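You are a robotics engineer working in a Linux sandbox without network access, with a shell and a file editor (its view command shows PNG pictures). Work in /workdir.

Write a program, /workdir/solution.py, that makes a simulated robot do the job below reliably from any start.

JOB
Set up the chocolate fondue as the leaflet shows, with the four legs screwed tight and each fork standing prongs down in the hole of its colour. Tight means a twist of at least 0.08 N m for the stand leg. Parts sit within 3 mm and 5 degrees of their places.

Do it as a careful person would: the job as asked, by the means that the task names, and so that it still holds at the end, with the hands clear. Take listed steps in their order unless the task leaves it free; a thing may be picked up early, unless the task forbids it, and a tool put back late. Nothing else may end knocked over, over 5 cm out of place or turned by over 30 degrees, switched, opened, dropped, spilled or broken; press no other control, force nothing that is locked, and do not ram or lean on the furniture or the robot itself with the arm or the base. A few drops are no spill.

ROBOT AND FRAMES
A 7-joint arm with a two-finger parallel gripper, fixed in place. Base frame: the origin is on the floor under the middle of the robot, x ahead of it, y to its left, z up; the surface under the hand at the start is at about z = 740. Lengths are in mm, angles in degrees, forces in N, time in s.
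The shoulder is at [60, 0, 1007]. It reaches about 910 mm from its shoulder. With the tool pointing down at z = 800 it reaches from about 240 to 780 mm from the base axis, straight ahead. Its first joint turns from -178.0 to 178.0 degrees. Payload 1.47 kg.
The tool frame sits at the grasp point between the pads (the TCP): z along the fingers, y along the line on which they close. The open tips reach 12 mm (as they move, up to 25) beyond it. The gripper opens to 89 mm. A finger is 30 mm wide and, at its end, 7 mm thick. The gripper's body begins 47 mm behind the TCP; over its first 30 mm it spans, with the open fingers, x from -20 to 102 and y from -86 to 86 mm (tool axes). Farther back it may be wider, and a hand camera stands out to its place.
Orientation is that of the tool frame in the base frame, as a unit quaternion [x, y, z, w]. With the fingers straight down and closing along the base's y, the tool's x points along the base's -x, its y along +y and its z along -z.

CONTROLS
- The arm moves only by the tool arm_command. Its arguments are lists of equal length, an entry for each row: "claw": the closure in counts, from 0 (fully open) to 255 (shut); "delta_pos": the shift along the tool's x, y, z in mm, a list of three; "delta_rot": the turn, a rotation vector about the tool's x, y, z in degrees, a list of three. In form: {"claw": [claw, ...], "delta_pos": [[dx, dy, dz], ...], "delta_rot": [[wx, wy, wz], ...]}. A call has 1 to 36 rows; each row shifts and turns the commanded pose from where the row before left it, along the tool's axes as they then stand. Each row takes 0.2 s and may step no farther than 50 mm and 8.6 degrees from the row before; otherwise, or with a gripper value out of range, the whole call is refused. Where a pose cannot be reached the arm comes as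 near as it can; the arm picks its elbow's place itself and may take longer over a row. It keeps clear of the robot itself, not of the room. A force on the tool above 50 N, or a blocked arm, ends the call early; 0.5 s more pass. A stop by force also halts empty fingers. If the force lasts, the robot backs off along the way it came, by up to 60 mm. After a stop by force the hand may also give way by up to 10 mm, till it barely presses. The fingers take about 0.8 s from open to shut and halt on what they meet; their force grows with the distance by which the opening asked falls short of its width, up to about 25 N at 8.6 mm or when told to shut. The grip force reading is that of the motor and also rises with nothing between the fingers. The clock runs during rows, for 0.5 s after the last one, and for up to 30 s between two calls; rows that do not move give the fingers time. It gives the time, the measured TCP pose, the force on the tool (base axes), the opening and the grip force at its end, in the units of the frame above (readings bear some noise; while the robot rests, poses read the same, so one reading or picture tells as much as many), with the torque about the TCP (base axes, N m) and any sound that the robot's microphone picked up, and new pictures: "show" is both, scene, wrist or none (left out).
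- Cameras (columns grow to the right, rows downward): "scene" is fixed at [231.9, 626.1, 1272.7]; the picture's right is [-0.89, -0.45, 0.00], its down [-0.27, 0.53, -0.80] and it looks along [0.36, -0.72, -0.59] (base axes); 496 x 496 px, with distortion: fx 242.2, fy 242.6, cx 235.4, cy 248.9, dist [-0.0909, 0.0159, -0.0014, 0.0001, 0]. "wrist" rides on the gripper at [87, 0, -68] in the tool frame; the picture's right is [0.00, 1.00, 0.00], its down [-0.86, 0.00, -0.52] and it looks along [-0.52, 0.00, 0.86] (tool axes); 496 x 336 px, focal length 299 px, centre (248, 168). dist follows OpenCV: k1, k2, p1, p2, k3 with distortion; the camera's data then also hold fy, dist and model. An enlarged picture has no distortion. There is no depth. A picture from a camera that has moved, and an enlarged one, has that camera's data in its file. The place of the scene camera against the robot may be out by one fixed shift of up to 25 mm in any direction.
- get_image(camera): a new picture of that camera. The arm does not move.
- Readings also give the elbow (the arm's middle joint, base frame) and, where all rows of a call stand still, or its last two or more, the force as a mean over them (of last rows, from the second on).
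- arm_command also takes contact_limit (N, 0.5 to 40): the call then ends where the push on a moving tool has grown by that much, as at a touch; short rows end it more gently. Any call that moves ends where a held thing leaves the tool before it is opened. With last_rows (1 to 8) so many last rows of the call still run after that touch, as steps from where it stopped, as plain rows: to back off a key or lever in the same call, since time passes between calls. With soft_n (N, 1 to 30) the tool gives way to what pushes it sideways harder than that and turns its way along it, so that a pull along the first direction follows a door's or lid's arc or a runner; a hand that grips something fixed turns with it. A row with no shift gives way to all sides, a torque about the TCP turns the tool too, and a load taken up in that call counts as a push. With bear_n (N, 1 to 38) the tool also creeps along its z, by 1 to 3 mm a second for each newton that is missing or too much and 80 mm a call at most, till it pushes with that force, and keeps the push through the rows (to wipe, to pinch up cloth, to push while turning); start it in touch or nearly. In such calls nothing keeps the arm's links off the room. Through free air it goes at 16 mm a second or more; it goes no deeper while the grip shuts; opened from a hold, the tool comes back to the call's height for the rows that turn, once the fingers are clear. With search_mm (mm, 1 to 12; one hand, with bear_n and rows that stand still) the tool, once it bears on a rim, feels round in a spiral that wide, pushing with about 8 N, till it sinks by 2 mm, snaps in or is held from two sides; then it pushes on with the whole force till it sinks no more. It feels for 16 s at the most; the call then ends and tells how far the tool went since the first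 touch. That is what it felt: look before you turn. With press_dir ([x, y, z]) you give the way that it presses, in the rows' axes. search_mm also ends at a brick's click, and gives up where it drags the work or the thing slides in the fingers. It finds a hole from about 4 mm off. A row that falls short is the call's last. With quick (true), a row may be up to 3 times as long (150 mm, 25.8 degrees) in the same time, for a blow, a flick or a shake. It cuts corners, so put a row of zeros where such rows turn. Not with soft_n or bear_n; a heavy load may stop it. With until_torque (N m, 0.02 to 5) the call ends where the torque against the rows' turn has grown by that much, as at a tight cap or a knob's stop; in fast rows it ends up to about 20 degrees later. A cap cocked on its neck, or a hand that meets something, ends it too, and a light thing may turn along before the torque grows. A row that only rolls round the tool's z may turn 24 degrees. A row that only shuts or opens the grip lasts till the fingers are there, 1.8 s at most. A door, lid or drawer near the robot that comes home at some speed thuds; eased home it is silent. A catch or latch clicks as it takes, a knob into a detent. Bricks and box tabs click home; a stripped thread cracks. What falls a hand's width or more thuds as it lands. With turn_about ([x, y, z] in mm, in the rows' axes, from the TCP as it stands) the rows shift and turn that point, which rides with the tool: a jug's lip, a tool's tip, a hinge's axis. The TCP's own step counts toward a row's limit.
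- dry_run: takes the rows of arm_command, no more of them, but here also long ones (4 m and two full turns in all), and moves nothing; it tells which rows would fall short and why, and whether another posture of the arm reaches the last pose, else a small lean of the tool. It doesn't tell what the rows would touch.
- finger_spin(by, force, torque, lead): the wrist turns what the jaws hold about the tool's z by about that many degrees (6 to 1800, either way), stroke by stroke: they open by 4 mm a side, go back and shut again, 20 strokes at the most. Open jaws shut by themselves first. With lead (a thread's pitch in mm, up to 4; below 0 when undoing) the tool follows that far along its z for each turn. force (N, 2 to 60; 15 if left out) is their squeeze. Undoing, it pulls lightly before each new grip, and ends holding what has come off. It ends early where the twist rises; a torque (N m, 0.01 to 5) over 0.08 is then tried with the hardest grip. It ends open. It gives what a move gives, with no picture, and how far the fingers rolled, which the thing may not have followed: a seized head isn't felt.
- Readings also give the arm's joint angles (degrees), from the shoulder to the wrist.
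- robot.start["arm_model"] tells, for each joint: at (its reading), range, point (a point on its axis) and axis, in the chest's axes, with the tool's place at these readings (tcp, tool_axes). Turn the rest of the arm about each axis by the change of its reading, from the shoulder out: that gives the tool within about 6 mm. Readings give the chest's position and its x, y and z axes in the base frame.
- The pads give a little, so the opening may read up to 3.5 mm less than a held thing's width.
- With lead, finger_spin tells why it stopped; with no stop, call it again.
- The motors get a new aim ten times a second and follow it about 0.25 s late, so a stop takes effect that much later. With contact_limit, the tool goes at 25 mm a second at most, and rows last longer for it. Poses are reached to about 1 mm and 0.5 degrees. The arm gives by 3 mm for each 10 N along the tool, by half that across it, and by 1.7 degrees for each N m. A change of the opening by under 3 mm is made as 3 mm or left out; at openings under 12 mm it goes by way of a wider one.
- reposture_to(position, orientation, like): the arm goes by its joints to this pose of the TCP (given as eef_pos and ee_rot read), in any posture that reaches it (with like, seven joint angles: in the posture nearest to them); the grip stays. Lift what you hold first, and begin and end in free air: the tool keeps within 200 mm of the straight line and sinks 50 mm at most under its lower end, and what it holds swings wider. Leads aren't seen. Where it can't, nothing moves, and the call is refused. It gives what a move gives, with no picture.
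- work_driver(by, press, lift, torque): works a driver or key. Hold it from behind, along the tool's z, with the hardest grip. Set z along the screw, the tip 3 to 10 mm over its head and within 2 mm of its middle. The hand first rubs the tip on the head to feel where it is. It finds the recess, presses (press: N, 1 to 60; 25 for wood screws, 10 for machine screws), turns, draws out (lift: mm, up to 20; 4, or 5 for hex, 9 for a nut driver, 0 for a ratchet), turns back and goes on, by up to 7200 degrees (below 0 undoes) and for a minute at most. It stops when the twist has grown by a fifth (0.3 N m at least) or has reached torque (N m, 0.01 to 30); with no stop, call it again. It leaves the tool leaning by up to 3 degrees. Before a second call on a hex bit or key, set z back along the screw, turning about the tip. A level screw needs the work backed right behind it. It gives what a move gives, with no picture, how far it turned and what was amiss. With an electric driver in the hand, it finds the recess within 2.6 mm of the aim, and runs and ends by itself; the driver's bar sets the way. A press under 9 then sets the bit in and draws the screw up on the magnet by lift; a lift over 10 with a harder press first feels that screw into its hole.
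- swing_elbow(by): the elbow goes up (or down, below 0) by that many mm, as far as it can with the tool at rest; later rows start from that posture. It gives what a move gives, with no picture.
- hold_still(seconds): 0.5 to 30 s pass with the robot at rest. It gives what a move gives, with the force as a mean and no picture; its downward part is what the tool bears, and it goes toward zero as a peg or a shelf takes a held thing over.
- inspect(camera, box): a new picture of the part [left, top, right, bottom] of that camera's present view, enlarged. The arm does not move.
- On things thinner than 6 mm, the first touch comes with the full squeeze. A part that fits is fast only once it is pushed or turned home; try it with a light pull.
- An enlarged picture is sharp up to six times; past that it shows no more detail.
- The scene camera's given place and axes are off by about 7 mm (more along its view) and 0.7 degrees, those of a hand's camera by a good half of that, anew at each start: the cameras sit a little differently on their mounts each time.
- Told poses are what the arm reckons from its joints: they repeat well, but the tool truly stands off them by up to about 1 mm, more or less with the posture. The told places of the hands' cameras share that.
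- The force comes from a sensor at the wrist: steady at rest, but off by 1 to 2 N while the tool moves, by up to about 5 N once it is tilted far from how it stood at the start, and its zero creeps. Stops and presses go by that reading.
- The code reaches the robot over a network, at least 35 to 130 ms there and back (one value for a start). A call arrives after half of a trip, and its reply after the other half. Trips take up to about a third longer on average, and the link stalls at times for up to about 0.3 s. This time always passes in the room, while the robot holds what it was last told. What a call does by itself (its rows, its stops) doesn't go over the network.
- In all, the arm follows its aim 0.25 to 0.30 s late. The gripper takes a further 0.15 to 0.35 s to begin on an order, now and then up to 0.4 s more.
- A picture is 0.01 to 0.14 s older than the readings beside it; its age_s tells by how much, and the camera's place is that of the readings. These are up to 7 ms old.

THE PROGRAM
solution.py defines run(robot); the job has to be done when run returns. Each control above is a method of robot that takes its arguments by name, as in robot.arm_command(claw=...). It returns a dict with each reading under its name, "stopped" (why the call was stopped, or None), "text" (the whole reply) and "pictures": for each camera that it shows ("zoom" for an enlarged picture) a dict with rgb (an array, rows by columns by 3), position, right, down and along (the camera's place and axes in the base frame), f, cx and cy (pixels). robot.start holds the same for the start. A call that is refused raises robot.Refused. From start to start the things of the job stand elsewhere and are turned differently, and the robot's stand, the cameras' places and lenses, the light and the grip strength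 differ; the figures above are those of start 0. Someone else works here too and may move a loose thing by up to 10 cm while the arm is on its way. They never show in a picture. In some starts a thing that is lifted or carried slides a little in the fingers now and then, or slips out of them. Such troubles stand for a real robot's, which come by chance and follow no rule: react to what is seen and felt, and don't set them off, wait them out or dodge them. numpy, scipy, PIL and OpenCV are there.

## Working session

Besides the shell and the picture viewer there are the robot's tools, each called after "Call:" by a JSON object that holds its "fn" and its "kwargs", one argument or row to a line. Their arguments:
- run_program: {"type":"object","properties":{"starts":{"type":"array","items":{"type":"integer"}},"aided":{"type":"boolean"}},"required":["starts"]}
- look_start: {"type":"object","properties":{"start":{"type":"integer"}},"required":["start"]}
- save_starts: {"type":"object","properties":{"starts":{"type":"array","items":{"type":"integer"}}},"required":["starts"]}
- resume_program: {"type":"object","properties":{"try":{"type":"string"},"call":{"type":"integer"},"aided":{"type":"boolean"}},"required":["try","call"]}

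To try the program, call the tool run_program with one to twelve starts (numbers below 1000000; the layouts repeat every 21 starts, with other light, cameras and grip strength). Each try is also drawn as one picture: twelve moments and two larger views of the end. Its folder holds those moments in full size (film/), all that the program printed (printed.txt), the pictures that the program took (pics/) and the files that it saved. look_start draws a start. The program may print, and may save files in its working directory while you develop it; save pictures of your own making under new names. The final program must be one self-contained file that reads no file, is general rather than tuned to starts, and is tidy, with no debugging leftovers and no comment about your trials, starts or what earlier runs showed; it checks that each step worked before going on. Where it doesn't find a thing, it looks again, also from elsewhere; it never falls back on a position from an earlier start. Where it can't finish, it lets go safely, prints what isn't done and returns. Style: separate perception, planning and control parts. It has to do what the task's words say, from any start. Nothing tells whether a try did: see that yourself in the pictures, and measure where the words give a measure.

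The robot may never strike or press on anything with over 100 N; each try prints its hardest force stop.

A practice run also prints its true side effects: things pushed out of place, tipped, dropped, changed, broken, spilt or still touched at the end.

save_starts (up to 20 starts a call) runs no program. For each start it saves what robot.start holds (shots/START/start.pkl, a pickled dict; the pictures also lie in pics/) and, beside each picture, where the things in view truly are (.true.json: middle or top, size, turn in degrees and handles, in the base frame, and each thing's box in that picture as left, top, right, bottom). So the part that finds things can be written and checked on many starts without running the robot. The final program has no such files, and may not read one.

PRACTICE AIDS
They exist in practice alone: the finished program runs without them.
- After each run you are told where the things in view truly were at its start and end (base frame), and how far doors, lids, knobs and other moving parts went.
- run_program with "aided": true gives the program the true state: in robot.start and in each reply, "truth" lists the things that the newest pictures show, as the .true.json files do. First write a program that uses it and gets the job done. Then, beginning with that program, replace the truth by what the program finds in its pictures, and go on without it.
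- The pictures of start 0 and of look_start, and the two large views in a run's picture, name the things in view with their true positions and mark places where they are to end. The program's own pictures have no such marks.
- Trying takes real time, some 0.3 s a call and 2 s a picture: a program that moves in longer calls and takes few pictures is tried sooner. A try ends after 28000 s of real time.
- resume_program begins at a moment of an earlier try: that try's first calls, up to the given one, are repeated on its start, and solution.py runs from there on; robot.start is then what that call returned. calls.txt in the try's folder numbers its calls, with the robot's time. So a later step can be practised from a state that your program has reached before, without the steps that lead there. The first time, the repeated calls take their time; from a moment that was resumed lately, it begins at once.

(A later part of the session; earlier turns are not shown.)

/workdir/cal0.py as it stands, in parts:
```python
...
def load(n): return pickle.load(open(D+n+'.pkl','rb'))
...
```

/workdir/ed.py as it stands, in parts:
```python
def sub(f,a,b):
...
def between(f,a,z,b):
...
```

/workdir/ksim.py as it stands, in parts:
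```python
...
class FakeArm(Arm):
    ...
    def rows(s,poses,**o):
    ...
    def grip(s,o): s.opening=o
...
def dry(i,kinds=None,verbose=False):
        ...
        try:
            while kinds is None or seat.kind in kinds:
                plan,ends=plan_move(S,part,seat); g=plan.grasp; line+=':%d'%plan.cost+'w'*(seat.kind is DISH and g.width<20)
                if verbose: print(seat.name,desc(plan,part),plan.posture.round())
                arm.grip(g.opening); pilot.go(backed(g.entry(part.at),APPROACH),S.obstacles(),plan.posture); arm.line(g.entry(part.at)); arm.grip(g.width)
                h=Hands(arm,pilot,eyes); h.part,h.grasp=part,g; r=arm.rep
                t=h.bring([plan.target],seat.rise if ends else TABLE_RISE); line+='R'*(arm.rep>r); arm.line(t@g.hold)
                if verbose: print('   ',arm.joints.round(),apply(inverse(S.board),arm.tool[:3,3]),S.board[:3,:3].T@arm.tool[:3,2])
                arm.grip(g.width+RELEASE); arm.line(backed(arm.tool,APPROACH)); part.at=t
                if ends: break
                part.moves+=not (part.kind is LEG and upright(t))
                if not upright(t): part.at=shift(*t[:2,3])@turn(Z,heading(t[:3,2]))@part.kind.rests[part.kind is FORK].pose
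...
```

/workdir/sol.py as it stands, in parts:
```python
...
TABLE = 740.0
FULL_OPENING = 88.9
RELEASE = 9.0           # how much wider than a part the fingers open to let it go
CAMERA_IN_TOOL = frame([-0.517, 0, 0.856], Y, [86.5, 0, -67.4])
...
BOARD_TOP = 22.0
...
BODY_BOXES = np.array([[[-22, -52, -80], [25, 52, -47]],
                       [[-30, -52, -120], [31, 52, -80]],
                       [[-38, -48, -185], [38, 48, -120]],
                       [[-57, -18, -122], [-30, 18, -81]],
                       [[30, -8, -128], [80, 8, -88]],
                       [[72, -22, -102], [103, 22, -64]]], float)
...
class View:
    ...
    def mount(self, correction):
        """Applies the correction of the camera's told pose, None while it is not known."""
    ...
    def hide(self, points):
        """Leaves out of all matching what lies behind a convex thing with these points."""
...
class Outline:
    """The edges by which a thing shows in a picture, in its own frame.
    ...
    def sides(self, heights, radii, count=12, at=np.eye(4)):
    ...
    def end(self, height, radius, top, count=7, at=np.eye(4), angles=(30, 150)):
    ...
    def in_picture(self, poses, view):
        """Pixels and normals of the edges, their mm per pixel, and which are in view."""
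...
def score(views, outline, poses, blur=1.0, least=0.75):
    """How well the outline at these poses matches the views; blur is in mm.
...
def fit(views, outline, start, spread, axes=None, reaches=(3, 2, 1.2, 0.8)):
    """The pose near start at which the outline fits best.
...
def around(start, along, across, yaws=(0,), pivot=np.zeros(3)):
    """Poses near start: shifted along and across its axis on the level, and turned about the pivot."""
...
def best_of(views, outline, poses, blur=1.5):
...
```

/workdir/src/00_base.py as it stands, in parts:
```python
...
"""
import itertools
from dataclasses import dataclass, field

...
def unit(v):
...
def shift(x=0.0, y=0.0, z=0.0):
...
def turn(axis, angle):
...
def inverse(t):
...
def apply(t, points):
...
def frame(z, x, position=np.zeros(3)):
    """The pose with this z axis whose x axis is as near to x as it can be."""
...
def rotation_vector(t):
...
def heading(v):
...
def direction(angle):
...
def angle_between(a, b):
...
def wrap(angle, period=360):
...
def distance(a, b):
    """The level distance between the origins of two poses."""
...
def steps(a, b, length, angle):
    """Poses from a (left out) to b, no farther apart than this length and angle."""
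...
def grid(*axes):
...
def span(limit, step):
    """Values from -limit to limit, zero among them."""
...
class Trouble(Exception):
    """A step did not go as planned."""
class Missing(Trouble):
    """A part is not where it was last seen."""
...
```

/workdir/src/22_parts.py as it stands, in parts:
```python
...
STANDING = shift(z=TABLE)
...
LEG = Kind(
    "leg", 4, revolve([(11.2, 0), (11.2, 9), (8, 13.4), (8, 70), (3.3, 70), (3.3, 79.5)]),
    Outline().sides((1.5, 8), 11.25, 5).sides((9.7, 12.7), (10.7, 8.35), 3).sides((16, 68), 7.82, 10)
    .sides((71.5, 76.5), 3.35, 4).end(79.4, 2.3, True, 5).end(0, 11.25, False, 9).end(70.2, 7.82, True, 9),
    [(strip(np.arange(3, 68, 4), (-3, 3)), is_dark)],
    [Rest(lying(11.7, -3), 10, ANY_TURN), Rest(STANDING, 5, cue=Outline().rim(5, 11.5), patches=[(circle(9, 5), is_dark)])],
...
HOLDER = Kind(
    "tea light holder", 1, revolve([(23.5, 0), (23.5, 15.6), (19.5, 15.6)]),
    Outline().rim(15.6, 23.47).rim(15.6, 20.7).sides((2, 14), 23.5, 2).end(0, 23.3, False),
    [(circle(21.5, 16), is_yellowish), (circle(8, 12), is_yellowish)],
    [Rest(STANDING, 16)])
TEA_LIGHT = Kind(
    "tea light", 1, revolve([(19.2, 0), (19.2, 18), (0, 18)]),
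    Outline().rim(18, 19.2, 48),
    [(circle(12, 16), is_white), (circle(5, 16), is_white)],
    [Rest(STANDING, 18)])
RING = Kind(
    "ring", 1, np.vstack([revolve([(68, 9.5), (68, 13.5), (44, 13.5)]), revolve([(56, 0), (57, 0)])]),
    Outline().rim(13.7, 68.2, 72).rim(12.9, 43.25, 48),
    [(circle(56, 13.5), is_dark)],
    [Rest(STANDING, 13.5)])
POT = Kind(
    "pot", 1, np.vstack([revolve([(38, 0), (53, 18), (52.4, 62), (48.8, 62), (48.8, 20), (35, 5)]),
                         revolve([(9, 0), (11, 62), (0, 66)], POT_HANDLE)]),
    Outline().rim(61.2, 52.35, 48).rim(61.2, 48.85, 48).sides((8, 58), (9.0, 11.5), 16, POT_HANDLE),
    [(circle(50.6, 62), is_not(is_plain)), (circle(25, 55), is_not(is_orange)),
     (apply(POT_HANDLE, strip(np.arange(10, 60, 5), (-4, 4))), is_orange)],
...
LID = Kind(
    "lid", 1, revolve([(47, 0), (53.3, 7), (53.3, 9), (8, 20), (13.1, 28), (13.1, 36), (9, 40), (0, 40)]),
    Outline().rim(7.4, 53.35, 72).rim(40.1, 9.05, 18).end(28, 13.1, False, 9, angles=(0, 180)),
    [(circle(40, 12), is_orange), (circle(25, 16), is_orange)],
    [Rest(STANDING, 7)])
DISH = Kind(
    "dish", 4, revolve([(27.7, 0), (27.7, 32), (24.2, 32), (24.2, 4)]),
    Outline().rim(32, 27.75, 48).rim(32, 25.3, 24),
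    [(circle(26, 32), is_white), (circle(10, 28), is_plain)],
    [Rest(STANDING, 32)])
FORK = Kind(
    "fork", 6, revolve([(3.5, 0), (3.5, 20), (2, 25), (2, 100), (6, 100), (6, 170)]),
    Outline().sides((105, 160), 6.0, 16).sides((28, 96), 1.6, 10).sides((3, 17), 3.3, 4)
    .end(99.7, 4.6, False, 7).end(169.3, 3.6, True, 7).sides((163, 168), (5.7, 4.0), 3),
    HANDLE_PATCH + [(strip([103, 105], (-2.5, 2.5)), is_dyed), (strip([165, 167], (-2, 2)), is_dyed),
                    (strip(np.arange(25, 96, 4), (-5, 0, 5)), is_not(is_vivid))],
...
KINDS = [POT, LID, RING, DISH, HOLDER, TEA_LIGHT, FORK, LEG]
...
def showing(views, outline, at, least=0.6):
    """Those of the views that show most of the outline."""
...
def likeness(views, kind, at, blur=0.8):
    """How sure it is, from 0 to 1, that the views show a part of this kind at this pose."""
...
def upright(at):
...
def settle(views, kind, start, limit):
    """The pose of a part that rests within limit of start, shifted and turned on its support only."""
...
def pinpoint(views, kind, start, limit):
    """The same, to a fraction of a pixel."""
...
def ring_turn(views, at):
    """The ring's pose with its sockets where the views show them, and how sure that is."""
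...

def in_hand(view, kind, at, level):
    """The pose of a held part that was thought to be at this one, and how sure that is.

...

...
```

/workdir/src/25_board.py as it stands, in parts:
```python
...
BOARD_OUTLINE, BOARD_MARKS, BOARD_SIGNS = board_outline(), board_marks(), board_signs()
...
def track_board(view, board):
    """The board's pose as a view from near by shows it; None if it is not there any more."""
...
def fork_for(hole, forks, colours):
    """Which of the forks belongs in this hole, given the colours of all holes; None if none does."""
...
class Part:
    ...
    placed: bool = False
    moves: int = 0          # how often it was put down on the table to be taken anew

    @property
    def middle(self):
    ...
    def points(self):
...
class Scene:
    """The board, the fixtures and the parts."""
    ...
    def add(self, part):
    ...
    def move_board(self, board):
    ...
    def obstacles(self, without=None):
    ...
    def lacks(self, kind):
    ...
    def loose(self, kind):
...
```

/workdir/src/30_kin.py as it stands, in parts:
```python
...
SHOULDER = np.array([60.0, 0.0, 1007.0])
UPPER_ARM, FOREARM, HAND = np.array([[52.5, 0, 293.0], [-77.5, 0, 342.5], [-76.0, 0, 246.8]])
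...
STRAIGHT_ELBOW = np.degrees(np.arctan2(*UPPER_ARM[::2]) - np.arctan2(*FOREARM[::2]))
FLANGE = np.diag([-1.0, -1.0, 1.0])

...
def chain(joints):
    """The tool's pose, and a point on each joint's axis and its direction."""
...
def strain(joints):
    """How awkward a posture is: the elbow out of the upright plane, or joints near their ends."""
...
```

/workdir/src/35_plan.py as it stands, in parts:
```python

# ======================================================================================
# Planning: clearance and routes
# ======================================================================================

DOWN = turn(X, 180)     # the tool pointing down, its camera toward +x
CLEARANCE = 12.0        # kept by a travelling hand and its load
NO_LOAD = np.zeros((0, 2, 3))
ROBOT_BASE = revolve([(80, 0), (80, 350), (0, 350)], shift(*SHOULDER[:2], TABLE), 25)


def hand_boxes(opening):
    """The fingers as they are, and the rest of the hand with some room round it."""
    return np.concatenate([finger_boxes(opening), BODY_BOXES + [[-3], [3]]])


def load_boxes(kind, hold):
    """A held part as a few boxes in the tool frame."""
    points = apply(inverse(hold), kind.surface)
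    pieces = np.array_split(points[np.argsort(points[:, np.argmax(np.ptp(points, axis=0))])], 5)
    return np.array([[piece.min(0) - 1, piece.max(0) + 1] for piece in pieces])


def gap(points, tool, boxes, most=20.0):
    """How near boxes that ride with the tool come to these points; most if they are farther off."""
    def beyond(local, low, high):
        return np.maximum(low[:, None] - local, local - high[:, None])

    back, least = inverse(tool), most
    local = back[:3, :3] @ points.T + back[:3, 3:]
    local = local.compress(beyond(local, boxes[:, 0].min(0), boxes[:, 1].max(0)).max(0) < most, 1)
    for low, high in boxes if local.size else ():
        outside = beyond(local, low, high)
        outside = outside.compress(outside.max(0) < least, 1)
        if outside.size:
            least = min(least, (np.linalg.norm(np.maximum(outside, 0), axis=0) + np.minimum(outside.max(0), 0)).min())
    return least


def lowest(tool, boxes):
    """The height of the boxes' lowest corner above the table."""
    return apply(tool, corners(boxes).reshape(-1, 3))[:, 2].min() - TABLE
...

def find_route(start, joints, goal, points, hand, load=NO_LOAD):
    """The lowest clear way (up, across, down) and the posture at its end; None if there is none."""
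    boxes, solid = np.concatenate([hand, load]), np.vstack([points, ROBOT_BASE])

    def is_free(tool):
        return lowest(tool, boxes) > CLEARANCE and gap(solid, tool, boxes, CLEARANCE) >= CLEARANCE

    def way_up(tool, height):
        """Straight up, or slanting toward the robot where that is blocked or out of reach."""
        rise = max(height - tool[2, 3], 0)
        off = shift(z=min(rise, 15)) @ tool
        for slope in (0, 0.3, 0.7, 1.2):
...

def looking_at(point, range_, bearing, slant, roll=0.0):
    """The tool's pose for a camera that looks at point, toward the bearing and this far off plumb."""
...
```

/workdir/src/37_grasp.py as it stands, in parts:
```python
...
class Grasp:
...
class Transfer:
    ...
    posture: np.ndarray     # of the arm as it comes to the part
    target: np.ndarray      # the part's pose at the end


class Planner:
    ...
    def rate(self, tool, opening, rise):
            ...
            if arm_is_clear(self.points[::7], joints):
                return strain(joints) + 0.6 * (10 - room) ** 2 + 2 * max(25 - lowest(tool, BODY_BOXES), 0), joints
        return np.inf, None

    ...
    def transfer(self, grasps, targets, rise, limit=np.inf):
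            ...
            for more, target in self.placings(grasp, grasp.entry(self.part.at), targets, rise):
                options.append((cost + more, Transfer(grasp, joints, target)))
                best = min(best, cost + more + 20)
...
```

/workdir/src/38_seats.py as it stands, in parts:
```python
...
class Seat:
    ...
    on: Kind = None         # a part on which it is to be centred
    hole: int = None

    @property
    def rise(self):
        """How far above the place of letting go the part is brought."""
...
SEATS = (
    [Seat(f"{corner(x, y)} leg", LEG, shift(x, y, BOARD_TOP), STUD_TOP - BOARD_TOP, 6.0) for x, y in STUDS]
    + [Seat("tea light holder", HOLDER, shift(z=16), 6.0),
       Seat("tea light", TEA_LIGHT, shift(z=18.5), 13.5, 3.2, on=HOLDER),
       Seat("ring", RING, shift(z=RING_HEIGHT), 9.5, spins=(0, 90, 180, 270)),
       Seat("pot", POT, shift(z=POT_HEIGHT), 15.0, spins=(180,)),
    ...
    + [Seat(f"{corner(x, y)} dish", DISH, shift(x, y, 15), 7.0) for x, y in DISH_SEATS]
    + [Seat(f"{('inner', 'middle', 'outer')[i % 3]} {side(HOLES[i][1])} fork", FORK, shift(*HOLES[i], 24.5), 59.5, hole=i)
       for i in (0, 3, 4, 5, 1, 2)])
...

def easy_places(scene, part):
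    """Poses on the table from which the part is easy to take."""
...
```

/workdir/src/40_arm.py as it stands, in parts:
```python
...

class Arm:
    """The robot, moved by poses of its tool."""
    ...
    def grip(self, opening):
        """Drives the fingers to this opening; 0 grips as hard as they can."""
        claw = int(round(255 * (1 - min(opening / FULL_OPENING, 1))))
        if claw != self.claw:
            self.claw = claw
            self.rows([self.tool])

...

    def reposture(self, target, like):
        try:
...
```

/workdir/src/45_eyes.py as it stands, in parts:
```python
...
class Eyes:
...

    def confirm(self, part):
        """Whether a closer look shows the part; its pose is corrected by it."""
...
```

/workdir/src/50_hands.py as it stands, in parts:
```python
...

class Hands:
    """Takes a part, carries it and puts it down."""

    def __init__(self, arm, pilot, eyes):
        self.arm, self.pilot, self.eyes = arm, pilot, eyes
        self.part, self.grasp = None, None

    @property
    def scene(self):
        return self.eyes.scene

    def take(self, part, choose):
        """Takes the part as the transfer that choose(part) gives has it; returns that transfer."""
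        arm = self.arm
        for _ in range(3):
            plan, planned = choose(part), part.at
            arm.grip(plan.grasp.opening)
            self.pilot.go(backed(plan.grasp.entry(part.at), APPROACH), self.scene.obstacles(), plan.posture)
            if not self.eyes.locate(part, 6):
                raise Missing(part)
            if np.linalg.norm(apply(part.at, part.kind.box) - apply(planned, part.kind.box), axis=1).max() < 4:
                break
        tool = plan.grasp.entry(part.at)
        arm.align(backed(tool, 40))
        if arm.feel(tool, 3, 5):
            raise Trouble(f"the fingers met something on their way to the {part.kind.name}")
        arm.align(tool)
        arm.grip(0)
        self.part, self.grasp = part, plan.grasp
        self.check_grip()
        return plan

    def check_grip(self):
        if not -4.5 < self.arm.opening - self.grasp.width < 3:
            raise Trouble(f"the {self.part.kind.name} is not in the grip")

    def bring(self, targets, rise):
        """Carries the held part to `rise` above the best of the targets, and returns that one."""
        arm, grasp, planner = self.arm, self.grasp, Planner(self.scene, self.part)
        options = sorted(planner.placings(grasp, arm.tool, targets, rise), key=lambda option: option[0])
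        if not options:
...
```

View /workdir/v/a.png

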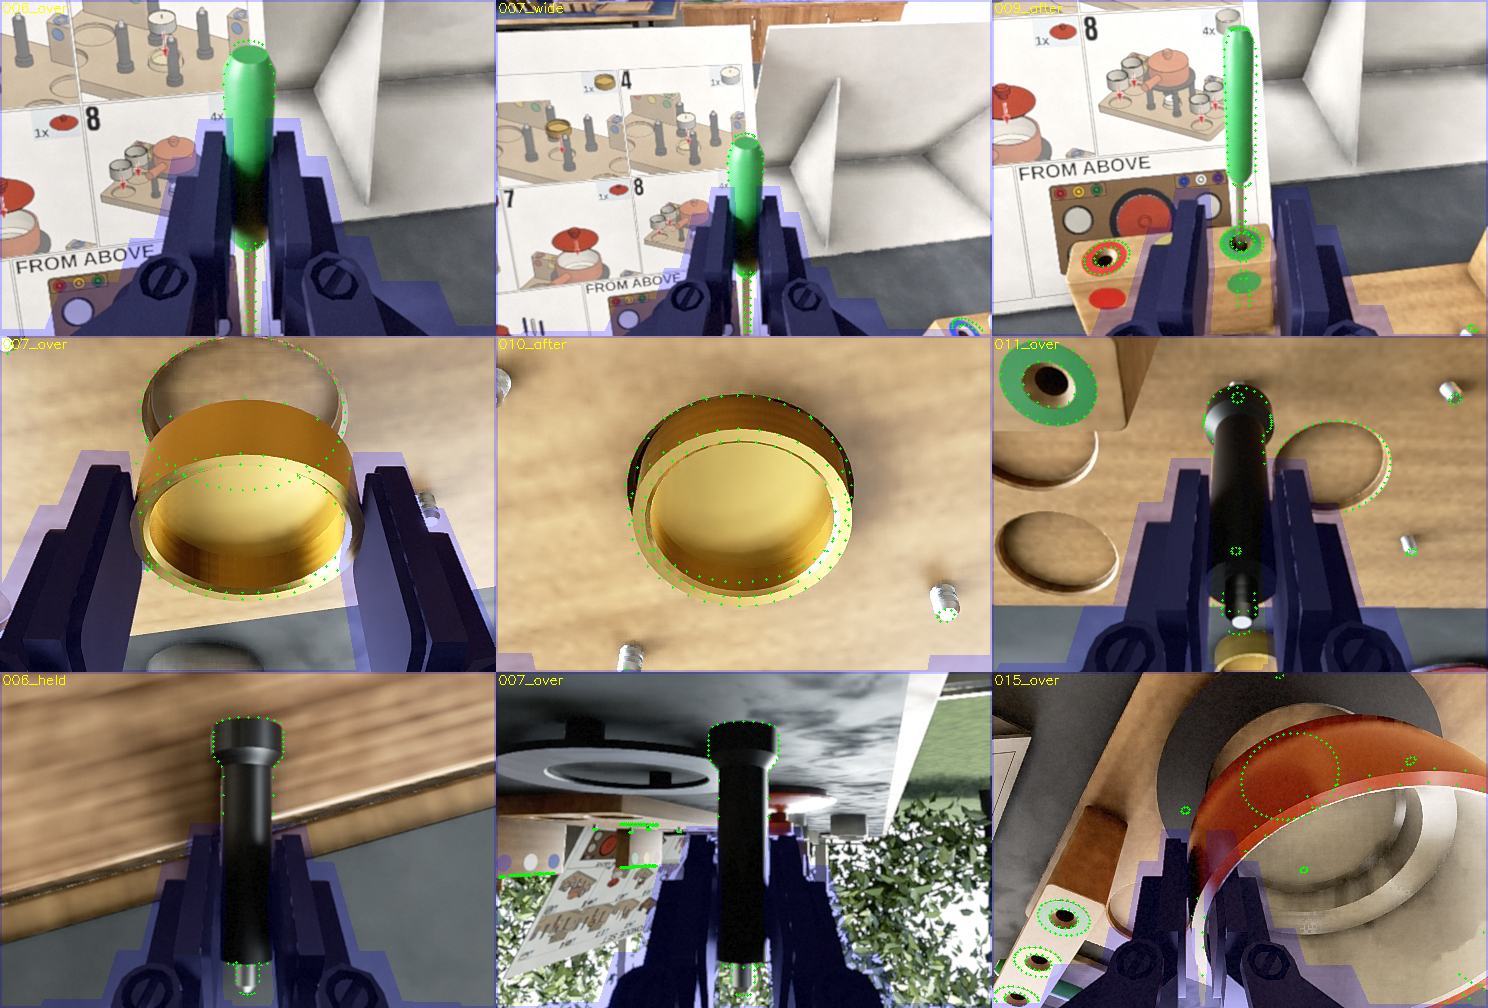

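```bash
cd /workdir; python3 - <<'E'
from ed import *
sub('00_base.py','import itertools\nfrom dataclasses import dataclass, field','import heapq\nimport itertools\nfrom dataclasses import dataclass, field, replace')
between('22_parts.py','def in_hand(',None,'''def as_gripped(view, kind, at):
    """The pose of a part that the fingers have closed on, and which still rests on its support."""
    poses = around(at, span(3, 0.75), span(3, 0.75))
    near = poses[np.argmax(score([view], kind.outline, poses, 1.0, least=0.3) * (1 - 0.03 * distance(poses, at)))]
    return fit([view], kind.outline, near, [1, 1, 0, 0, 0, 0.5 * (not upright(at))], reaches=(1.5, 1, 0.7))


def in_hand(view, kind, at):
    """The pose of a held part that may have slid or swung between the pads since it was at this one."""
    def match(poses, blur):
        return score([view], kind.outline, poses, blur, least=0.3)

    pads = frame(view.tool[:3, 1], -Z, apply(view.tool, 15 * Z))
    down, across, swing = grid(np.arange(-6, 18.1, 1.5), span(9, 1.5), span(16, 2))
    poses = pads @ shift(down, across) @ turn(Z, swing) @ inverse(pads) @ at
    doubt = 0.006 * np.abs(down) + 0.02 * np.abs(across) + 0.008 * np.abs(swing)
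    moved = fit([view], kind.outline, poses[np.argmax(match(poses, 1.2) * (1 - doubt))],
                [1.5, 0.3, 0.5, 0.2, 0.2, 1.5], pads, (2, 1.5, 1, 0.7))
    return moved if match(moved, 0.8) > 1.2 * match(at, 0.8) + 0.05 else at


FORK_IN_HOLE = (Outline().sides((105, 160), 6.0, 16).sides((68, 96), 1.6, 6).end(99.7, 4.6, False, 7)
                .end(169.3, 3.6, True, 7).sides((163, 168), (5.7, 4.0), 3))


def on_seat(views, kind, at):
    """The pose of a part that was put down at this one, which it may have missed, and how sure that is."""
    if kind is FORK:
        x, y, z = grid(span(6, 0.5), span(6, 0.5), span(6, 2))
        outline, poses, spread = FORK_IN_HOLE, at @ shift(z=z) @ turn(X, x) @ turn(Y, y), [0.3, 0.3, 1, 1, 1, 0]
    else:
        outline, poses, spread = kind.outline, shift(*grid(span(5, 1), span(5, 1), span(8, 1))) @ at, [1, 1, 1, 1, 1, kind is POT]
    found = fit(views, outline, best_of(views, outline, poses, 1.0), spread, reaches=(2, 1.2, 0.8))
    return found, float(score(views, outline, found, 0.8))
''')
sub('25_board.py','''    moves: int = 0          # how often it was put down on the table to be taken anew
''','''    moves: int = 0          # how often it was put down on the table to be taken anew
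    keyed: bool = False     # whether it is known how a ring's sockets are turned
''')
sub('35_plan.py','''def find_route(start, joints, goal, points, hand, load=NO_LOAD):
    """The lowest clear way (up, across, down) and the posture at its end; None if there is none."""
    boxes, solid = np.concatenate([hand, load]), np.vstack([points, ROBOT_BASE])

    def is_free(tool):
        return lowest(tool, boxes) > CLEARANCE and gap(solid, tool, boxes, CLEARANCE) >= CLEARANCE
''','''def find_route(start, joints, goal, points, hand, load=NO_LOAD):
    """The lowest clear way (up, across, down) and the posture at its end; None if there is none.

    A load is carried low. An empty hand passes over whatever may stand loose on the table.
    """
    boxes, solid = np.concatenate([hand, load]), np.vstack([points, ROBOT_BASE])
    floor = CLEARANCE if len(load) else LOOSE_TOP + CLEARANCE

    def is_free(tool):
        return lowest(tool, boxes) > floor and gap(solid, tool, boxes, CLEARANCE) >= CLEARANCE
''')
sub('35_plan.py','NO_LOAD = ','''LOOSE_TOP = 80.0        # the height of the tallest loose part
ALOFT = 1100.0          # a height at which the arm may change its posture freely
NO_LOAD = ''')
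sub('35_plan.py','def looking_at(','''def find_escape(start, joints, points, boxes):
    """A way in small steps to the free air over the table, and the posture there; None if there is none."""
    solid = np.vstack([points, ROBOT_BASE])

    def remaining(tool):
        return max(ALOFT - tool[2, 3], 0) + max(abs(np.hypot(*(tool[:3, 3] - SHOULDER)[:2]) - 470) - 70, 0)

    def room_at(tool):
        return min(lowest(tool, boxes), gap(solid, tool, boxes, 2 * CLEARANCE))

    def moves(tool):
        inward = -direction(bearing_of(tool[:3, 3]))
        for way in (Z, inward, Z + inward, Z - inward, -tool[:3, 2], np.cross(Z, inward), np.cross(inward, Z)):
            yield shift(*20 * unit(way)) @ tool
        if angle_between(tool[:3, 2], -Z) > 7:
            yield tool @ turn(unit(np.cross(Z, -tool[2, :3])), 7)

    queue, seen, order = [(0, 0, [start], joints, room_at(start))], set(), itertools.count(1)
    while queue and len(seen) < 4000:
        _, _, way, joints, room = heapq.heappop(queue)
        if remaining(way[-1]) == 0:
            return way, joints
        for tool in moves(way[-1]):
            key = (*np.round(tool[:3, 3] / 10), *np.round(tool[:3, 2] * 10))
            more = room_at(tool)
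            path = key not in seen and more >= min(room - 0.2, CLEARANCE) and track(joints, [tool])
            if path and arm_is_clear(points[::7], path[0]):
                seen.add(key)
                rank = remaining(tool) + 0.5 * strain(path[0]) + 2 * len(way) - more
                heapq.heappush(queue, (rank, next(order), way + [tool], path[0], more))
    return None


def looking_at(''')
sub('30_kin.py','FLANGE = ','FULL_STRETCH = np.linalg.norm(UPPER_ARM) + np.linalg.norm(FOREARM)\nFLANGE = ')
sub('37_grasp.py','''                return strain(joints) + 0.6 * (10 - room) ** 2 + 2 * max(25 - lowest(tool, BODY_BOXES), 0), joints
''','''                wrist = chain(joints)[1][4] - SHOULDER
                stretch = max(np.linalg.norm(wrist + way[:3, 3] - tool[:3, 3]) for way in ways) - FULL_STRETCH
                return (strain(joints) + 0.6 * (10 - room) ** 2 + 2 * max(25 - lowest(tool, BODY_BOXES), 0)
                        + 2 * max(stretch + 20, 0)), joints
''')
sub('37_grasp.py','''    target: np.ndarray      # the part's pose at the end
''','''    target: np.ndarray      # the part's pose at the end
    cost: float
''')
between('37_grasp.py','''                options.append((cost + more, Transfer''',None,'''                options.append(Transfer(grasp, joints, target, cost + more))
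                best = min(best, cost + more + 20)
        for plan in sorted(options, key=lambda option: option.cost)[:30]:
            start = plan.grasp.entry(self.part.at)
            reached = track(plan.posture, steps(start, backed(start, APPROACH), 20, 7))
            if plan.cost < limit and reached and self.carry(plan.grasp, start, plan.posture, plan.target, rise):
                return replace(plan, posture=reached[-1])
        return None


def low_views(scene, part):
    """Poses of the tool from which the camera sees under a part's rim, from different sides, the easiest first."""
    planner, options = Planner(scene, part), []
    for offset, slant, roll in itertools.product(span(120, 20), (62, 55), (180, 0)):
        tool = looking_at(part.middle, 270, bearing_of(part.middle) + offset, slant, roll)
        cost = planner.stance(tool, FULL_OPENING, 0)[0]
        sight = np.linspace(part.middle, apply(tool, CAMERA_IN_TOOL[:3, 3]), 12)[3:]
        if cost < np.inf and lowest(tool, hand_boxes(FULL_OPENING)) > 40:
            options.append((cost + 62 - slant + max(35 - planner.tree.query(sight)[0].min(), 0), offset, tool))
    chosen = []
    for _, offset, tool in sorted(options, key=lambda option: option[0]):
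        if all(abs(offset - other) > 30 for other, _ in chosen):
            chosen.append((offset, tool))
    return [tool for _, tool in chosen]
''')
between('40_arm.py','    def reposture(self, target',None,'''    def settle_in(self, force, width):
        """Bears straight down with this force, and feels round this far for a way in."""
        self.rows([self.tool] * 3, bear_n=force, search_mm=width, press_dir=(-self.tool[2, :3]).tolist())

    def spin(self, angle, lead, torque):
        """Screws what is between the fingers down, and ends with them open."""
        reply = self.note(self.robot.finger_spin(by=angle, lead=lead, torque=torque))
        self.claw = claw_for(self.opening)
        return reply

    def reposture(self, target, like):
        try:
            self.note(self.robot.reposture_to(position=target[:3, 3].tolist(), like=like.tolist(),
                                              orientation=Rotation.from_matrix(target[:3, :3]).as_quat().tolist()))
        except self.robot.Refused:
            return False
        if self.stopped:
            raise Trouble(f"the arm was stopped: {self.stopped}")
        return True


class Pilot:
    """Takes the empty hand from place to place without touching anything."""

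    HOME = shift(430, 0, ALOFT) @ DOWN

    def __init__(self, arm):
        self.arm = arm

    def go(self, goal, points, posture=None):
        """Goes to the goal, to end in about this posture or else in an easy one."""
        arm, hand = self.arm, hand_boxes(self.arm.opening)
        wanted = easiest_posture(goal) if posture is None else posture
        if wanted is None:
            raise Trouble("a pose is out of reach")
        route = find_route(arm.tool, arm.joints, goal, points, hand)
        if route is None or (strain(route[1]) > strain(wanted) + 25 if posture is None
                             else np.abs(route[1] - wanted).max() > 20):
            back = find_escape(goal, wanted, points, hand)
            if back:
                self.rise(points)
                self.take_posture(back[0][-1], back[1])
                route = find_route(arm.tool, arm.joints, goal, points, hand)
                if route is None or np.abs(route[1] - wanted).max() > 20:
                    route = back[0][::-1], wanted
        if route is None or track(arm.joints, route[0]) is None:
            raise Trouble("there is no clear way")
        arm.follow(route[0])

    def rise(self, points):
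        """Goes up into free air."""
        arm = self.arm
        way = find_escape(arm.tool, arm.joints, points, hand_boxes(arm.opening))
        arm.follow(way[0] if way else steps(arm.tool, shift(z=max(ALOFT - arm.tool[2, 3], 0)) @ arm.tool, 15, 6))

    def take_posture(self, tool, joints):
        if not self.arm.reposture(tool, joints):
            self.arm.reposture(self.HOME, easiest_posture(self.HOME))
            if not self.arm.reposture(tool, joints):
                raise Trouble("the arm can't change its posture")
''')
sub('40_arm.py','class Arm:','''def claw_for(opening):
    return int(round(255 * (1 - min(opening / FULL_OPENING, 1))))


class Arm:''')
sub('40_arm.py','''        claw = int(round(255 * (1 - min(opening / FULL_OPENING, 1))))
        if claw != self.claw:
            self.claw = claw
''','''        if claw_for(opening) != self.claw:
            self.claw = claw_for(opening)
''')
between('45_eyes.py','    def confirm(self',None,'''    def close_up(self, kind, at, margin):
        return self.zoom(apply(at, kind.surface[::9]), margin)

    def measure(self, part, limit):
        """The pose of a part that rests within limit of where it is thought to be; None if it is not there."""
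        kind = part.kind
        views = [self.close_up(kind, part.at, limit + 8)]
        at = pinpoint(views, kind, part.at, limit)
        if kind is LEG and not upright(at):
            other = pinpoint(views, kind, around(at, [0], [0], [180], 37 * Z)[0], 6)
            at = max(at, other, key=lambda t: likeness(views, kind, t))
        return at if likeness(views, kind, at) > 0.27 else None

    def locate(self, part, limit):
        """Corrects the part's pose by what is seen from here; False if it is not there."""
        at = self.measure(part, limit)
        if at is not None:
            part.at = at
        return at is not None

    def confirm(self, part):
        """Whether a closer look shows the part; its pose is corrected by it."""
        self.go(overhead(part.middle, self.HIGH - 40, least_slant=24 * (part.kind is LEG and upright(part.at))))
        return self.locate(part, 6)

    def review(self, part):
        """Makes sure that the loose parts between this one and the board are still where they were."""
        scene = self.scene
        view = self.view_from_above(0.8 * part.middle + 0.2 * scene.board[:3, 3])
        doubtful = [other for other in scene.parts if not other.placed and showing([view], other.kind.outline, other.at, 0.9)
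                    and likeness([view], other.kind, settle([view], other.kind, other.at, 3)) < other.kind.sure
                    and self.measure(other, 5) is None]
        gone = [other for other in doubtful if not self.confirm(other)]
        for other in gone:
            scene.parts.remove(other)
        for other in gone:
            self.search(other.kind, other.middle)
        if part in gone:
            raise Trouble(f"the {part.kind.name} was moved")

    def search(self, kind, near=None):
        """Looks for a part of this kind that is not accounted for: round this point, then all over the table."""
        scene, lacking = self.scene, self.scene.lacks(kind)
        self.arm.grip(FULL_OPENING)
        if lacking and near is not None:
            self.take_stock([self.view_from_above(np.r_[near[:2], TABLE], yaw) for yaw in (None, bearing_of(near) + 90)])
        for offset in ((0, 0), (60, 70), (-50, -70)):
            if scene.lacks(kind) == lacking > 0:
                self.take_stock(self.sweep(scene.board, offset))

    def find_sockets(self, ring):
        """Looks under the ring's rim to see how it is turned."""
        views = []
        for tool in low_views(self.scene, ring)[:5]:
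            self.go(tool)
            views.append(self.close_up(RING, ring.at, 5))
            if likeness(views[-1:], RING, settle(views[-1:], RING, ring.at, 6)) < 0.2:
                raise Missing(ring)
            at, sureness = ring_turn(views, pinpoint(views, RING, ring.at, 4))
            if len(views) > 1 and sureness > 0.3:
                ring.at, ring.keyed = at, True
                return
        raise Trouble("the ring's sockets don't show")

    def follow_board(self, held=None):
        """Corrects the board's pose by a view from here; False if it is not there."""
        view = self.view()
        for part in self.scene.parts:
            if part.placed or part is held:
                view.hide(part.points[::3])
        board = track_board(view, self.scene.board)
        if board is not None:
            self.scene.move_board(board)
        return board is not None

    def check_board(self):
        """Looks at the board from above, and finds it anew if it was moved."""
        self.go(overhead(self.scene.board[:3, 3], self.HIGH - 30))
        if not self.follow_board():
            board = self.seek_board()
            self.scene.move_board(fit([self.view()], BOARD_OUTLINE, board, [3, 3, 0, 0, 0, 1], reaches=(4, 3, 2)))
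            self.go(overhead(self.scene.board[:3, 3], self.HIGH - 30))
            self.follow_board()

    def check_seat(self, part, place):
        """Whether a part that was just let go sits at this place on the board, seen from here and from above."""
        scene, kind = self.scene, part.kind
        local = inverse(scene.board) @ place
        views = [self.close_up(kind, place, 15)]
        self.check_board()
        place = scene.board @ local
        views.append(self.close_up(kind, place, 15))
        at, sureness = on_seat(views, kind, place)
        if sureness < 0.2:
            raise Missing(part)
        part.at = at
        return sits(kind, at, place)
''')
sub('38_seats.py','def easy_places(','''def sits(kind, at, place):
    """Whether a part at this pose is in its place."""
    turned = kind is POT and abs(wrap(heading(at[:3, 0]) - heading(place[:3, 0]))) > 4
    return (distance(at, place) < 2.6 and abs(at[2, 3] - place[2, 3]) < 3.0 and not turned
            and angle_between(at[:3, 2], Z) < (6 if kind is FORK else 3))


def at_rest(kind, at):
    """The pose in which a part comes to rest when it is let go on the table at this one."""
    if upright(at):
        return shift(*at[:2, 3]) @ turn(Z, heading(at[:3, 0])) @ STANDING
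    return shift(*at[:2, 3]) @ turn(Z, heading(at[:3, 2])) @ kind.rests[kind is FORK].pose


def easy_places(''')
between('50_hands.py','class Hands:',None,'''class Hands:
    """Takes a part, carries it and puts it down."""

    TOUCH = 4.0         # the force, in N, that counts as a touch

    def __init__(self, arm, pilot, eyes):
        self.arm, self.pilot, self.eyes = arm, pilot, eyes
        self.part, self.grasp = None, None

    @property
    def scene(self):
        return self.eyes.scene

    @property
    def held_at(self):
        return self.arm.tool @ inverse(self.grasp.hold)

    def note_hold(self, at):
        self.part.at, self.grasp = at, replace(self.grasp, hold=inverse(at) @ self.arm.tool)

    def approach(self, part, plan):
        """Goes to where the plan's grasp begins and measures the part; whether the plan still fits."""
        planned = part.at
        self.arm.grip(plan.grasp.opening)
        self.pilot.go(backed(plan.grasp.entry(part.at), APPROACH), self.scene.obstacles(), plan.posture)
        if not self.eyes.locate(part, 6):
            raise Missing(part)
        return np.linalg.norm(apply(part.at, part.kind.box) - apply(planned, part.kind.box), axis=1).max() < 5

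    def take(self, part, grasp):
        """Closes the fingers on a part that has been approached, and measures how they hold it."""
        arm, tool = self.arm, grasp.entry(part.at)
        arm.align(backed(tool, 40))
        if arm.feel(tool, 3, self.TOUCH + 1):
            raise Trouble(f"the fingers met something on their way to the {part.kind.name}")
        arm.align(tool)
        arm.grip(0)
        self.part, self.grasp = part, grasp
        self.check_grip()
        view = self.eyes.close_up(part.kind, self.held_at, 12)
        gripped = shift(z=part.at[2, 3] - self.held_at[2, 3]) @ self.held_at if grasp.skew[1, 2] else part.at
        self.note_hold(as_gripped(view, part.kind, gripped))

    def holds(self):
        return self.part is not None and -4.5 < self.arm.opening - self.grasp.width < 3

    def check_grip(self):
        if not self.holds():
            raise Trouble(f"the {self.part.kind.name} is not in the grip")

    def gauge(self):
        """Looks whether the held part has slid in the fingers."""
        view = self.eyes.close_up(self.part.kind, self.held_at, 18)
        self.check_grip()
        self.note_hold(in_hand(view, self.part.kind, self.held_at))

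    def bring(self, targets, rise, planned=None):
        """Carries the held part to `rise` above the planned target or else the best other, and returns that one."""
        arm, planner = self.arm, Planner(self.scene, self.part)

        def choices():
            if planned is not None:
                yield planned
            options = sorted(planner.placings(self.grasp, arm.tool, targets, rise), key=lambda option: option[0])
            yield from (target for _, target in options[:20])

        for target in choices():
            route = planner.carry(self.grasp, arm.tool, arm.joints, target, rise)
            if route:
                arm.follow(route)
                self.check_grip()
                return target
        raise Trouble(f"the {self.part.kind.name} can't be put down as it is held")

    def lower(self, target, free):
        """Lowers the held part, which is free down to this far above the target, till it bears; returns its height."""
        arm, tool = self.arm, target @ self.grasp.hold
        arm.align(shift(z=max(arm.tool[2, 3] - tool[2, 3], free)) @ tool)
        if not arm.feel(shift(z=free) @ tool, 2.0, self.TOUCH):
            arm.align(shift(z=free) @ tool)
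            arm.feel(shift(z=-4) @ tool, 1.0 if free < 30 else 2.0, self.TOUCH)
        self.check_grip()
        return self.held_at[2, 3] - target[2, 3]

    def let_go(self):
        arm = self.arm
        arm.grip(self.grasp.width + RELEASE)
        self.part = self.grasp = None
        arm.line(backed(arm.tool, APPROACH))

    def put_down(self, targets, planned=None):
        """Puts the held part on the table."""
        part, target = self.part, self.bring(targets, TABLE_RISE, planned)
        self.gauge()
        self.lower(target, 5)
        part.at = at_rest(part.kind, self.held_at)
        self.let_go()

    def insert(self, seat, planned):
        """Lowers the held part into its seat, and returns the pose that it is to have there."""
        scene, arm = self.scene, self.arm
        target = self.bring(seat.targets(scene), seat.rise, planned)
        turned = inverse(seat.place(scene)) @ target
        for along, yaw in seat.probes:
            self.gauge()
            if not self.eyes.follow_board(self.part):
                raise Trouble("the board is not where it was")
            offset = along * unit((target @ self.grasp.hold)[:3, 2] * [1, 1, 0])
            target = seat.place(scene) @ turned
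            height = self.lower(shift(*offset) @ target @ turn(Z, yaw), seat.rise - 10)
            if seat.kind is LEG or (height > seat.play and seat.kind is not FORK):
                arm.settle_in(6, 4)
                self.check_grip()
                height = self.held_at[2, 3] - target[2, 3]
            if height < seat.play:
                return shift(z=-seat.drop) @ target
            arm.line(shift(z=seat.rise - height) @ arm.tool)
        raise Trouble(f"the {seat.name} does not go in")

    def screw_down(self, place):
        """Screws the held leg, which stands on its stud, down till it is tight."""
        arm = self.arm
        for _ in range(4):
            reply = arm.spin(1800, 1.0, 0.16)
            if reply["fingers rolled"] < 1750:
                return
        raise Trouble("the leg does not get tight")
''')
sub('38_seats.py','''    hole: int = None
''','''    hole: int = None
    play: float = 2.5       # how much higher than that it may bear
    probes: tuple = ((0, 0), (0, 0))    # shifts along the tool and turns with which to try it
''')
sub('38_seats.py','''STUD_TOP - BOARD_TOP, 6.0)''','''STUD_TOP - BOARD_TOP, 6.0, play=1.2)''')
sub('38_seats.py','''9.5, spins=(0, 90, 180, 270)),''','''9.5, spins=(0, 90, 180, 270),
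            probes=((0, 0), (0, 1.5), (0, -1.5), (0, 3), (0, -3))),''')
sub('38_seats.py','''59.5, hole=i)''','''59.5, hole=i,
            play=4.0, probes=((0, 0), (3, 0), (-3, 0), (6, 0), (-6, 0)))''')
open('src/60_job.py','w').write('''

# ======================================================================================
# The job
# ======================================================================================


class Job:
    """Fills the seats in the leaflet's order, and recovers from what goes wrong."""

    ATTEMPTS = 6
    NEEDS = {TEA_LIGHT: [HOLDER], RING: [LEG, TEA_LIGHT], POT: [RING], LID: [POT]}

    def __init__(self, robot):
        self.arm = Arm(robot)
        self.pilot = Pilot(self.arm)
        self.eyes = Eyes(robot, self.arm, self.pilot)
        self.hands = Hands(self.arm, self.pilot, self.eyes)
        self.left = {seat.name: "not begun" for seat in SEATS}

    @property
    def scene(self):
        return self.eyes.scene

    def run(self):
        self.eyes.start()
        for seat in SEATS:
            if not any(other.name in self.left for other in SEATS if other.kind in self.NEEDS.get(seat.kind, [])):
                self.fill(seat)
        self.pilot.rise(self.scene.obstacles())

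    def fill(self, seat):
        for _ in range(self.ATTEMPTS):
            try:
                self.install(self.choose(seat), seat)
                del self.left[seat.name]
                return
            except Trouble as trouble:
                self.left[seat.name] = str(trouble)
                self.recover(trouble)

    def choose(self, seat):
        """The loose part that is to go into this seat."""
        for _ in range(2):
            parts = self.scene.loose(seat.kind)
            if seat.kind is FORK:
                parts = [fork for fork in [fork_for(seat.hole, parts, self.scene.hole_colours)] if fork]
            if parts:
                return min(parts, key=lambda part: (not upright(part.at), np.linalg.norm(part.middle - SHOULDER)))
            self.eyes.search(seat.kind)
        raise Trouble(f"no {seat.kind.name} was found")

    def install(self, part, seat):
        """Moves the part, by way of the table if need be, into its seat."""
        hands = self.hands
        self.eyes.review(part)
        for _ in range(8):
            if part.kind is RING and not part.keyed:
                self.eyes.find_sockets(part)
            plan, ends = plan_move(self.scene, part, seat)
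            if hands.approach(part, plan):
                hands.take(part, plan.grasp)
                if ends:
                    return self.seat(part, seat, plan.target)
                hands.put_down([plan.target], plan.target)
                part.moves += part.kind is not LEG or not upright(part.at)
                if not self.eyes.confirm(part):
                    raise Missing(part)
        raise Trouble(f"the {part.kind.name} can't be taken so that it goes in")

    def seat(self, part, seat, target):
        """Puts the held part into its seat, lets go and checks that it sits there."""
        place = self.hands.insert(seat, target)
        if part.kind is LEG:
            self.hands.screw_down(place)
        part.at, part.placed = place, True
        self.hands.let_go()
        if not self.eyes.check_seat(part, place):
            part.placed = False
            raise Trouble(f"the {seat.name} does not sit right")

    def recover(self, trouble):
        """Frees the hand, and looks for a part that went missing."""
        arm, hands = self.arm, self.hands
        part = trouble.part if isinstance(trouble, Missing) else hands.part
        try:
            if hands.holds():
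                hands.put_down(easy_places(self.scene, part))
                part.moves += 1
                return
            near = None if part is None else hands.held_at[:3, 3] if hands.part else part.middle
            if hands.part:
                hands.let_go()
            if part is not None:
                self.scene.parts.remove(part)
                self.pilot.rise(self.scene.obstacles())
                self.eyes.search(part.kind, near)
        except Trouble:
            if hands.holds():
                raise
''')
E
cat > dev.py <<'E'
import pickle, time, os, traceback
np.set_printoptions(precision=1, suppress=True, linewidth=200)
LOG = open('log.txt', 'a')
class Spy:
    def __init__(s, robot):
        s.r = robot; s.start = robot.start; s.Refused = robot.Refused; s.n = 0; s.last = robot.start; s.truth = {}
    def __getattr__(s, name):
        def call(**k):
            s.n += 1
            try: rep = getattr(s.r, name)(**k)
            except s.Refused as e:
                log('REFUSED', name, str(e)[:200]); raise
            if 'eef_pos' in rep: s.last = rep
            if 'truth' in rep: s.truth = rep['truth']
            st = rep.get('stopped')
            if name not in ('arm_command', 'get_image', 'inspect', 'hold_still', 'reposture_to') or (st and 'by as much' not in st) or 'bear_n' in k or 'sound' in rep['text']:
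                log('   >', name, {a: b for a, b in k.items() if a not in ('claw', 'delta_pos', 'delta_rot', 'press_dir', 'like', 'orientation', 'position')}, '|', brief(rep))
            return rep
        return call
def brief(rep):
    skip = ('clock', 'eef_pos', 'ee_rot', 'joint angles', 'elbow', 'chest', 'grasp_force')
    return ' ; '.join(l for l in rep['text'].split('\n') if l and not l.startswith(skip))[:520]
SPY = None
def log(*a):
    print('%4d %6.1f' % (SPY.n + BASE[0], SPY.last['clock']), *a, file=LOG, flush=True)
def six(t): return np.r_[t[:3, 3], rotation_vector(t)]
NV = [0]
def keep(view, tag, items=()):
    NV[0] += 1; f = 'v%03d_%s' % (NV[0], tag); st = dict(view.__dict__); st['fields'] = {}
    st['rgb'] = view.rgb.astype(np.uint8); del st['tone']; st['clear'] = view.clear > .5
    pickle.dump(dict(view=st, items=[(n, t) for n, t in items], truth=SPY.truth), open(f + '.pkl', 'wb'))
    return f[:4]
LASTV = [None]
def true_near(p, r=25):
    c = [t for t in SPY.truth if np.linalg.norm(np.array(t['centre'][:2]) - p[:2]) < r and 'board' not in t['name']] if SPY.truth else []
    return ' '.join('T[%s %s y%s t%s]' % (t['name'][-6:], np.array(t['centre']) - p, t.get('yaw'), t.get('tilt')) for t in c)
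KN = {k.name: k for k in KINDS}
BASE = [0]
def save_state(job, name):
    eyes = job.eyes; arm = eyes.arm; arm.rows([arm.tool], show='wrist'); S = eyes.scene
    pickle.dump(dict(mount=eyes.mount, claw=arm.claw, left=job.left, scene={**S.__dict__, 'parts': [{**p.__dict__, 'kind': p.kind.name} for p in S.parts]}), open('s%d.state' % (SPY.n + BASE[0]), 'wb'))
    log('STATE', name)
def load_state(job, run, call):
    eyes = job.eyes; d = pickle.load(open('/workdir/runs/%s/s%d.state' % (run, call), 'rb')); S = Scene.__new__(Scene); S.__dict__.update(d['scene']); parts = []
    for q in S.parts:
        p = Part.__new__(Part); p.__dict__.update(q); p.kind = KN[q['kind']]; parts.append(p)
    S.parts = parts; eyes.scene = S; eyes.mount = d['mount']; eyes.lens.mount(d['mount']); eyes.arm.claw = d['claw']; BASE[0] = call; job.left = d['left']
def desc(pl):
    g = pl.grasp; z = g.hold[:3, 2]; t = pl.target @ g.hold
    return 'c%d w%d h%d ln%d sk%d cam%+d tilt%d' % (pl.cost, g.width, apply(g.hold, 25 * Z)[2], round(-np.degrees(np.arcsin(z[2]))), rotation_vector(g.skew)[0], np.sign(g.hold[2, 0]), angle_between(t[:3, 2], -Z))
def hook(cls, name, after=None, before=None):
    f = getattr(cls, name) if cls else globals()[name]
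    def g(*a, **k):
        if before: before(*a, **k)
        r = f(*a, **k)
        if after: after(r, *a, **k)
        return r
    if cls: setattr(cls, name, g)
    else: globals()[name] = g
def yawd(a, b): i = 2 - 2 * upright(b); return wrap(heading(a[:3, i]) - heading(b[:3, i]))
hook(Eyes, 'take', lambda r, s, p: LASTV.__setitem__(0, r))
def _m(r, s, part, limit):
    at = part.at if r is None else r; v = LASTV[0]
    log('measure', part.kind.name, 'NO' if r is None else 'ok', '%.2f' % likeness([v], part.kind, at), apply(at, part.kind.middle), 'moved', (at - part.at)[:3, 3], '%.1f' % yawd(at, part.at), keep(v, 'loc', [(part.kind.name, at)]))
hook(Eyes, 'measure', _m)
hook(Eyes, 'view_from_above', lambda r, s, *a: log('above', r.eye, keep(r, 'above', [(p.kind.name, p.at) for p in s.scene.parts])) if s.scene else None)
hook(Eyes, 'start', lambda r, s: log('board', six(s.scene.board), 'mount', six(s.mount), [(k.name, s.scene.lacks(k)) for k in KINDS if s.scene.lacks(k)]))
hook(Eyes, 'search', lambda r, s, kind, near=None: log('SEARCHED', kind.name, near, 'lacks', s.scene.lacks(kind)))
hook(Arm, 'reposture', lambda r, s, t, like: log('reposture', r, t[:3, 3], (s.joints - like).round()))
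hook(None, 'plan_move', lambda r, sc, part, seat: log('plan', part.kind.name, desc(r[0]), 'END' if r[1] else 'table', r[0].posture.round(), 'cpu %d' % time.process_time()))
def _rel(v, a, b): return '%s %s' % (v.tool[:3, :3].T @ (apply(a, apply(inverse(b) @ v.tool, 15 * Z)) - apply(v.tool, 15 * Z)), v.tool[:3, :3].T @ rotation_vector(a @ inverse(b)))
hook(None, 'as_gripped', lambda r, v, k, at: log('gripped w%.1f' % v.opening, _rel(v, r, at), '%.2f' % score([v], k.outline, r, .8, least=.3), keep(v, 'grip', [(k.name, r)])))
hook(None, 'in_hand', lambda r, v, k, at: log('in_hand w%.1f' % v.opening, 'same' if r is at else 'SLID ' + _rel(v, r, at), '%.2f %.2f' % (score([v], k.outline, at, .8, least=.3), score([v], k.outline, r, .8, least=.3)), keep(v, 'held', [(k.name, at), (k.name, r)]), true_near(apply(r, k.middle)) if r is not at else ''))
hook(None, 'track_board', lambda r, v, b: log('track', 'LOST' if r is None else '%s %.2f s%.2f n%d' % ((r - b)[:2, 3], yawd(r, b), score([v], BOARD_SIGNS, r, 1.0, least=0), BOARD_SIGNS.in_picture(r, v)[3].sum()), keep(v, 'board', [('board', b if r is None else r)])))
hook(None, 'ring_turn', lambda r, vs, at: log('ring_turn %.1f %.2f' % (wrap(heading(r[0][:3, 0]), 90), r[1]), keep(vs[-1], 'ring', [('ring', r[0])]), true_near(at[:3, 3])))
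hook(None, 'on_seat', lambda r, vs, k, at: log('on_seat', k.name, (r[0] - at)[:3, 3], rotation_vector(r[0] @ inverse(at)), '%.2f' % r[1], [keep(v, 'seat', [(k.name, r[0])]) for v in vs], true_near(apply(at, k.middle), 8)))
hook(Hands, 'lower', lambda r, s, *a: log('lowered %.1f' % r, 'touch' if s.arm.stopped else 'FREE', s.arm.joints.round()))
_z = [0]
def _b(s, *a): _z[0] = s.tool
hook(Arm, 'settle_in', lambda r, s, *a: log('settled', (s.tool - _z[0])[:3, 3]), _b)
hook(Arm, 'spin', lambda r, s, *a: log('spun', (s.tool - _z[0])[:3, 3], s.joints.round()), _b)
def _tr(job, t):
    log('TROUBLE', t, '|', [f.name for f in traceback.extract_tb(t.__traceback__) if f.name != 'g'], job.arm.tool[:3, 3], 'w%.1f' % job.arm.opening)
    if not isinstance(t, Missing): keep(job.eyes.view(), 'trouble', [(p.kind.name, p.at) for p in job.scene.parts]); SPY.get_image(camera='scene')
hook(Job, 'recover', before=_tr)
hook(Job, 'fill', before=lambda j, seat: save_state(j, '==== ' + seat.name))
def setup(robot):
    global SPY
    SPY = Spy(robot); return Job(SPY)
def number(): return int(os.getcwd().split('start')[-1].split('_')[0])
def guarded(job, f):
    try: f()
    except Exception: log('CRASH', traceback.format_exc()[-900:])
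    log('END', job.left, 'cpu %d' % time.process_time())
E
cat > e4.py <<'E'
def run(robot):
    job = setup(robot); n = number()
    want = {0: [LEG], 10: [LEG], 1: [HOLDER, TEA_LIGHT, DISH], 3: [HOLDER, TEA_LIGHT, DISH], 5: [HOLDER, TEA_LIGHT, DISH], 2: [FORK], 4: [FORK], 6: [FORK]}[n]
    def go():
        job.eyes.start()
        seats = [s for s in SEATS if s.kind in want]
        for s in seats[:1] if LEG in want else seats: job.fill(s)
    job.ATTEMPTS = 3
    guarded(job, go)
E
python3 - <<'E'
s=open('/workdir/ksim.py').read()
s=s.replace("t=h.bring([plan.target],seat.rise if ends else TABLE_RISE)","t=h.bring([plan.target],seat.rise if ends else TABLE_RISE,plan.target)")
s=s.replace("arm.grip(g.opening); pilot.go(","pilot.go(overhead(0.8*part.middle+0.2*S.board[:3,3],400),S.obstacles()); arm.grip(g.opening); pilot.go(")
s=s.replace("                if ends: break\n","                if ends: pilot.go(overhead(S.board[:3,3],370),S.obstacles()); break\n")
s=s.replace("            while kinds","            if seat.kind is RING and (kinds is None or RING in kinds):\n                L=low_views(S,part); line+='(%d)'%len(L)\n                for t in L[:2]: pilot.go(t,S.obstacles())\n            while kinds")
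open('/workdir/ksim.py','w').write(s)
E
python3 build.py dev e4; timeout 560 ./par.sh
```

```text
(no output)
```

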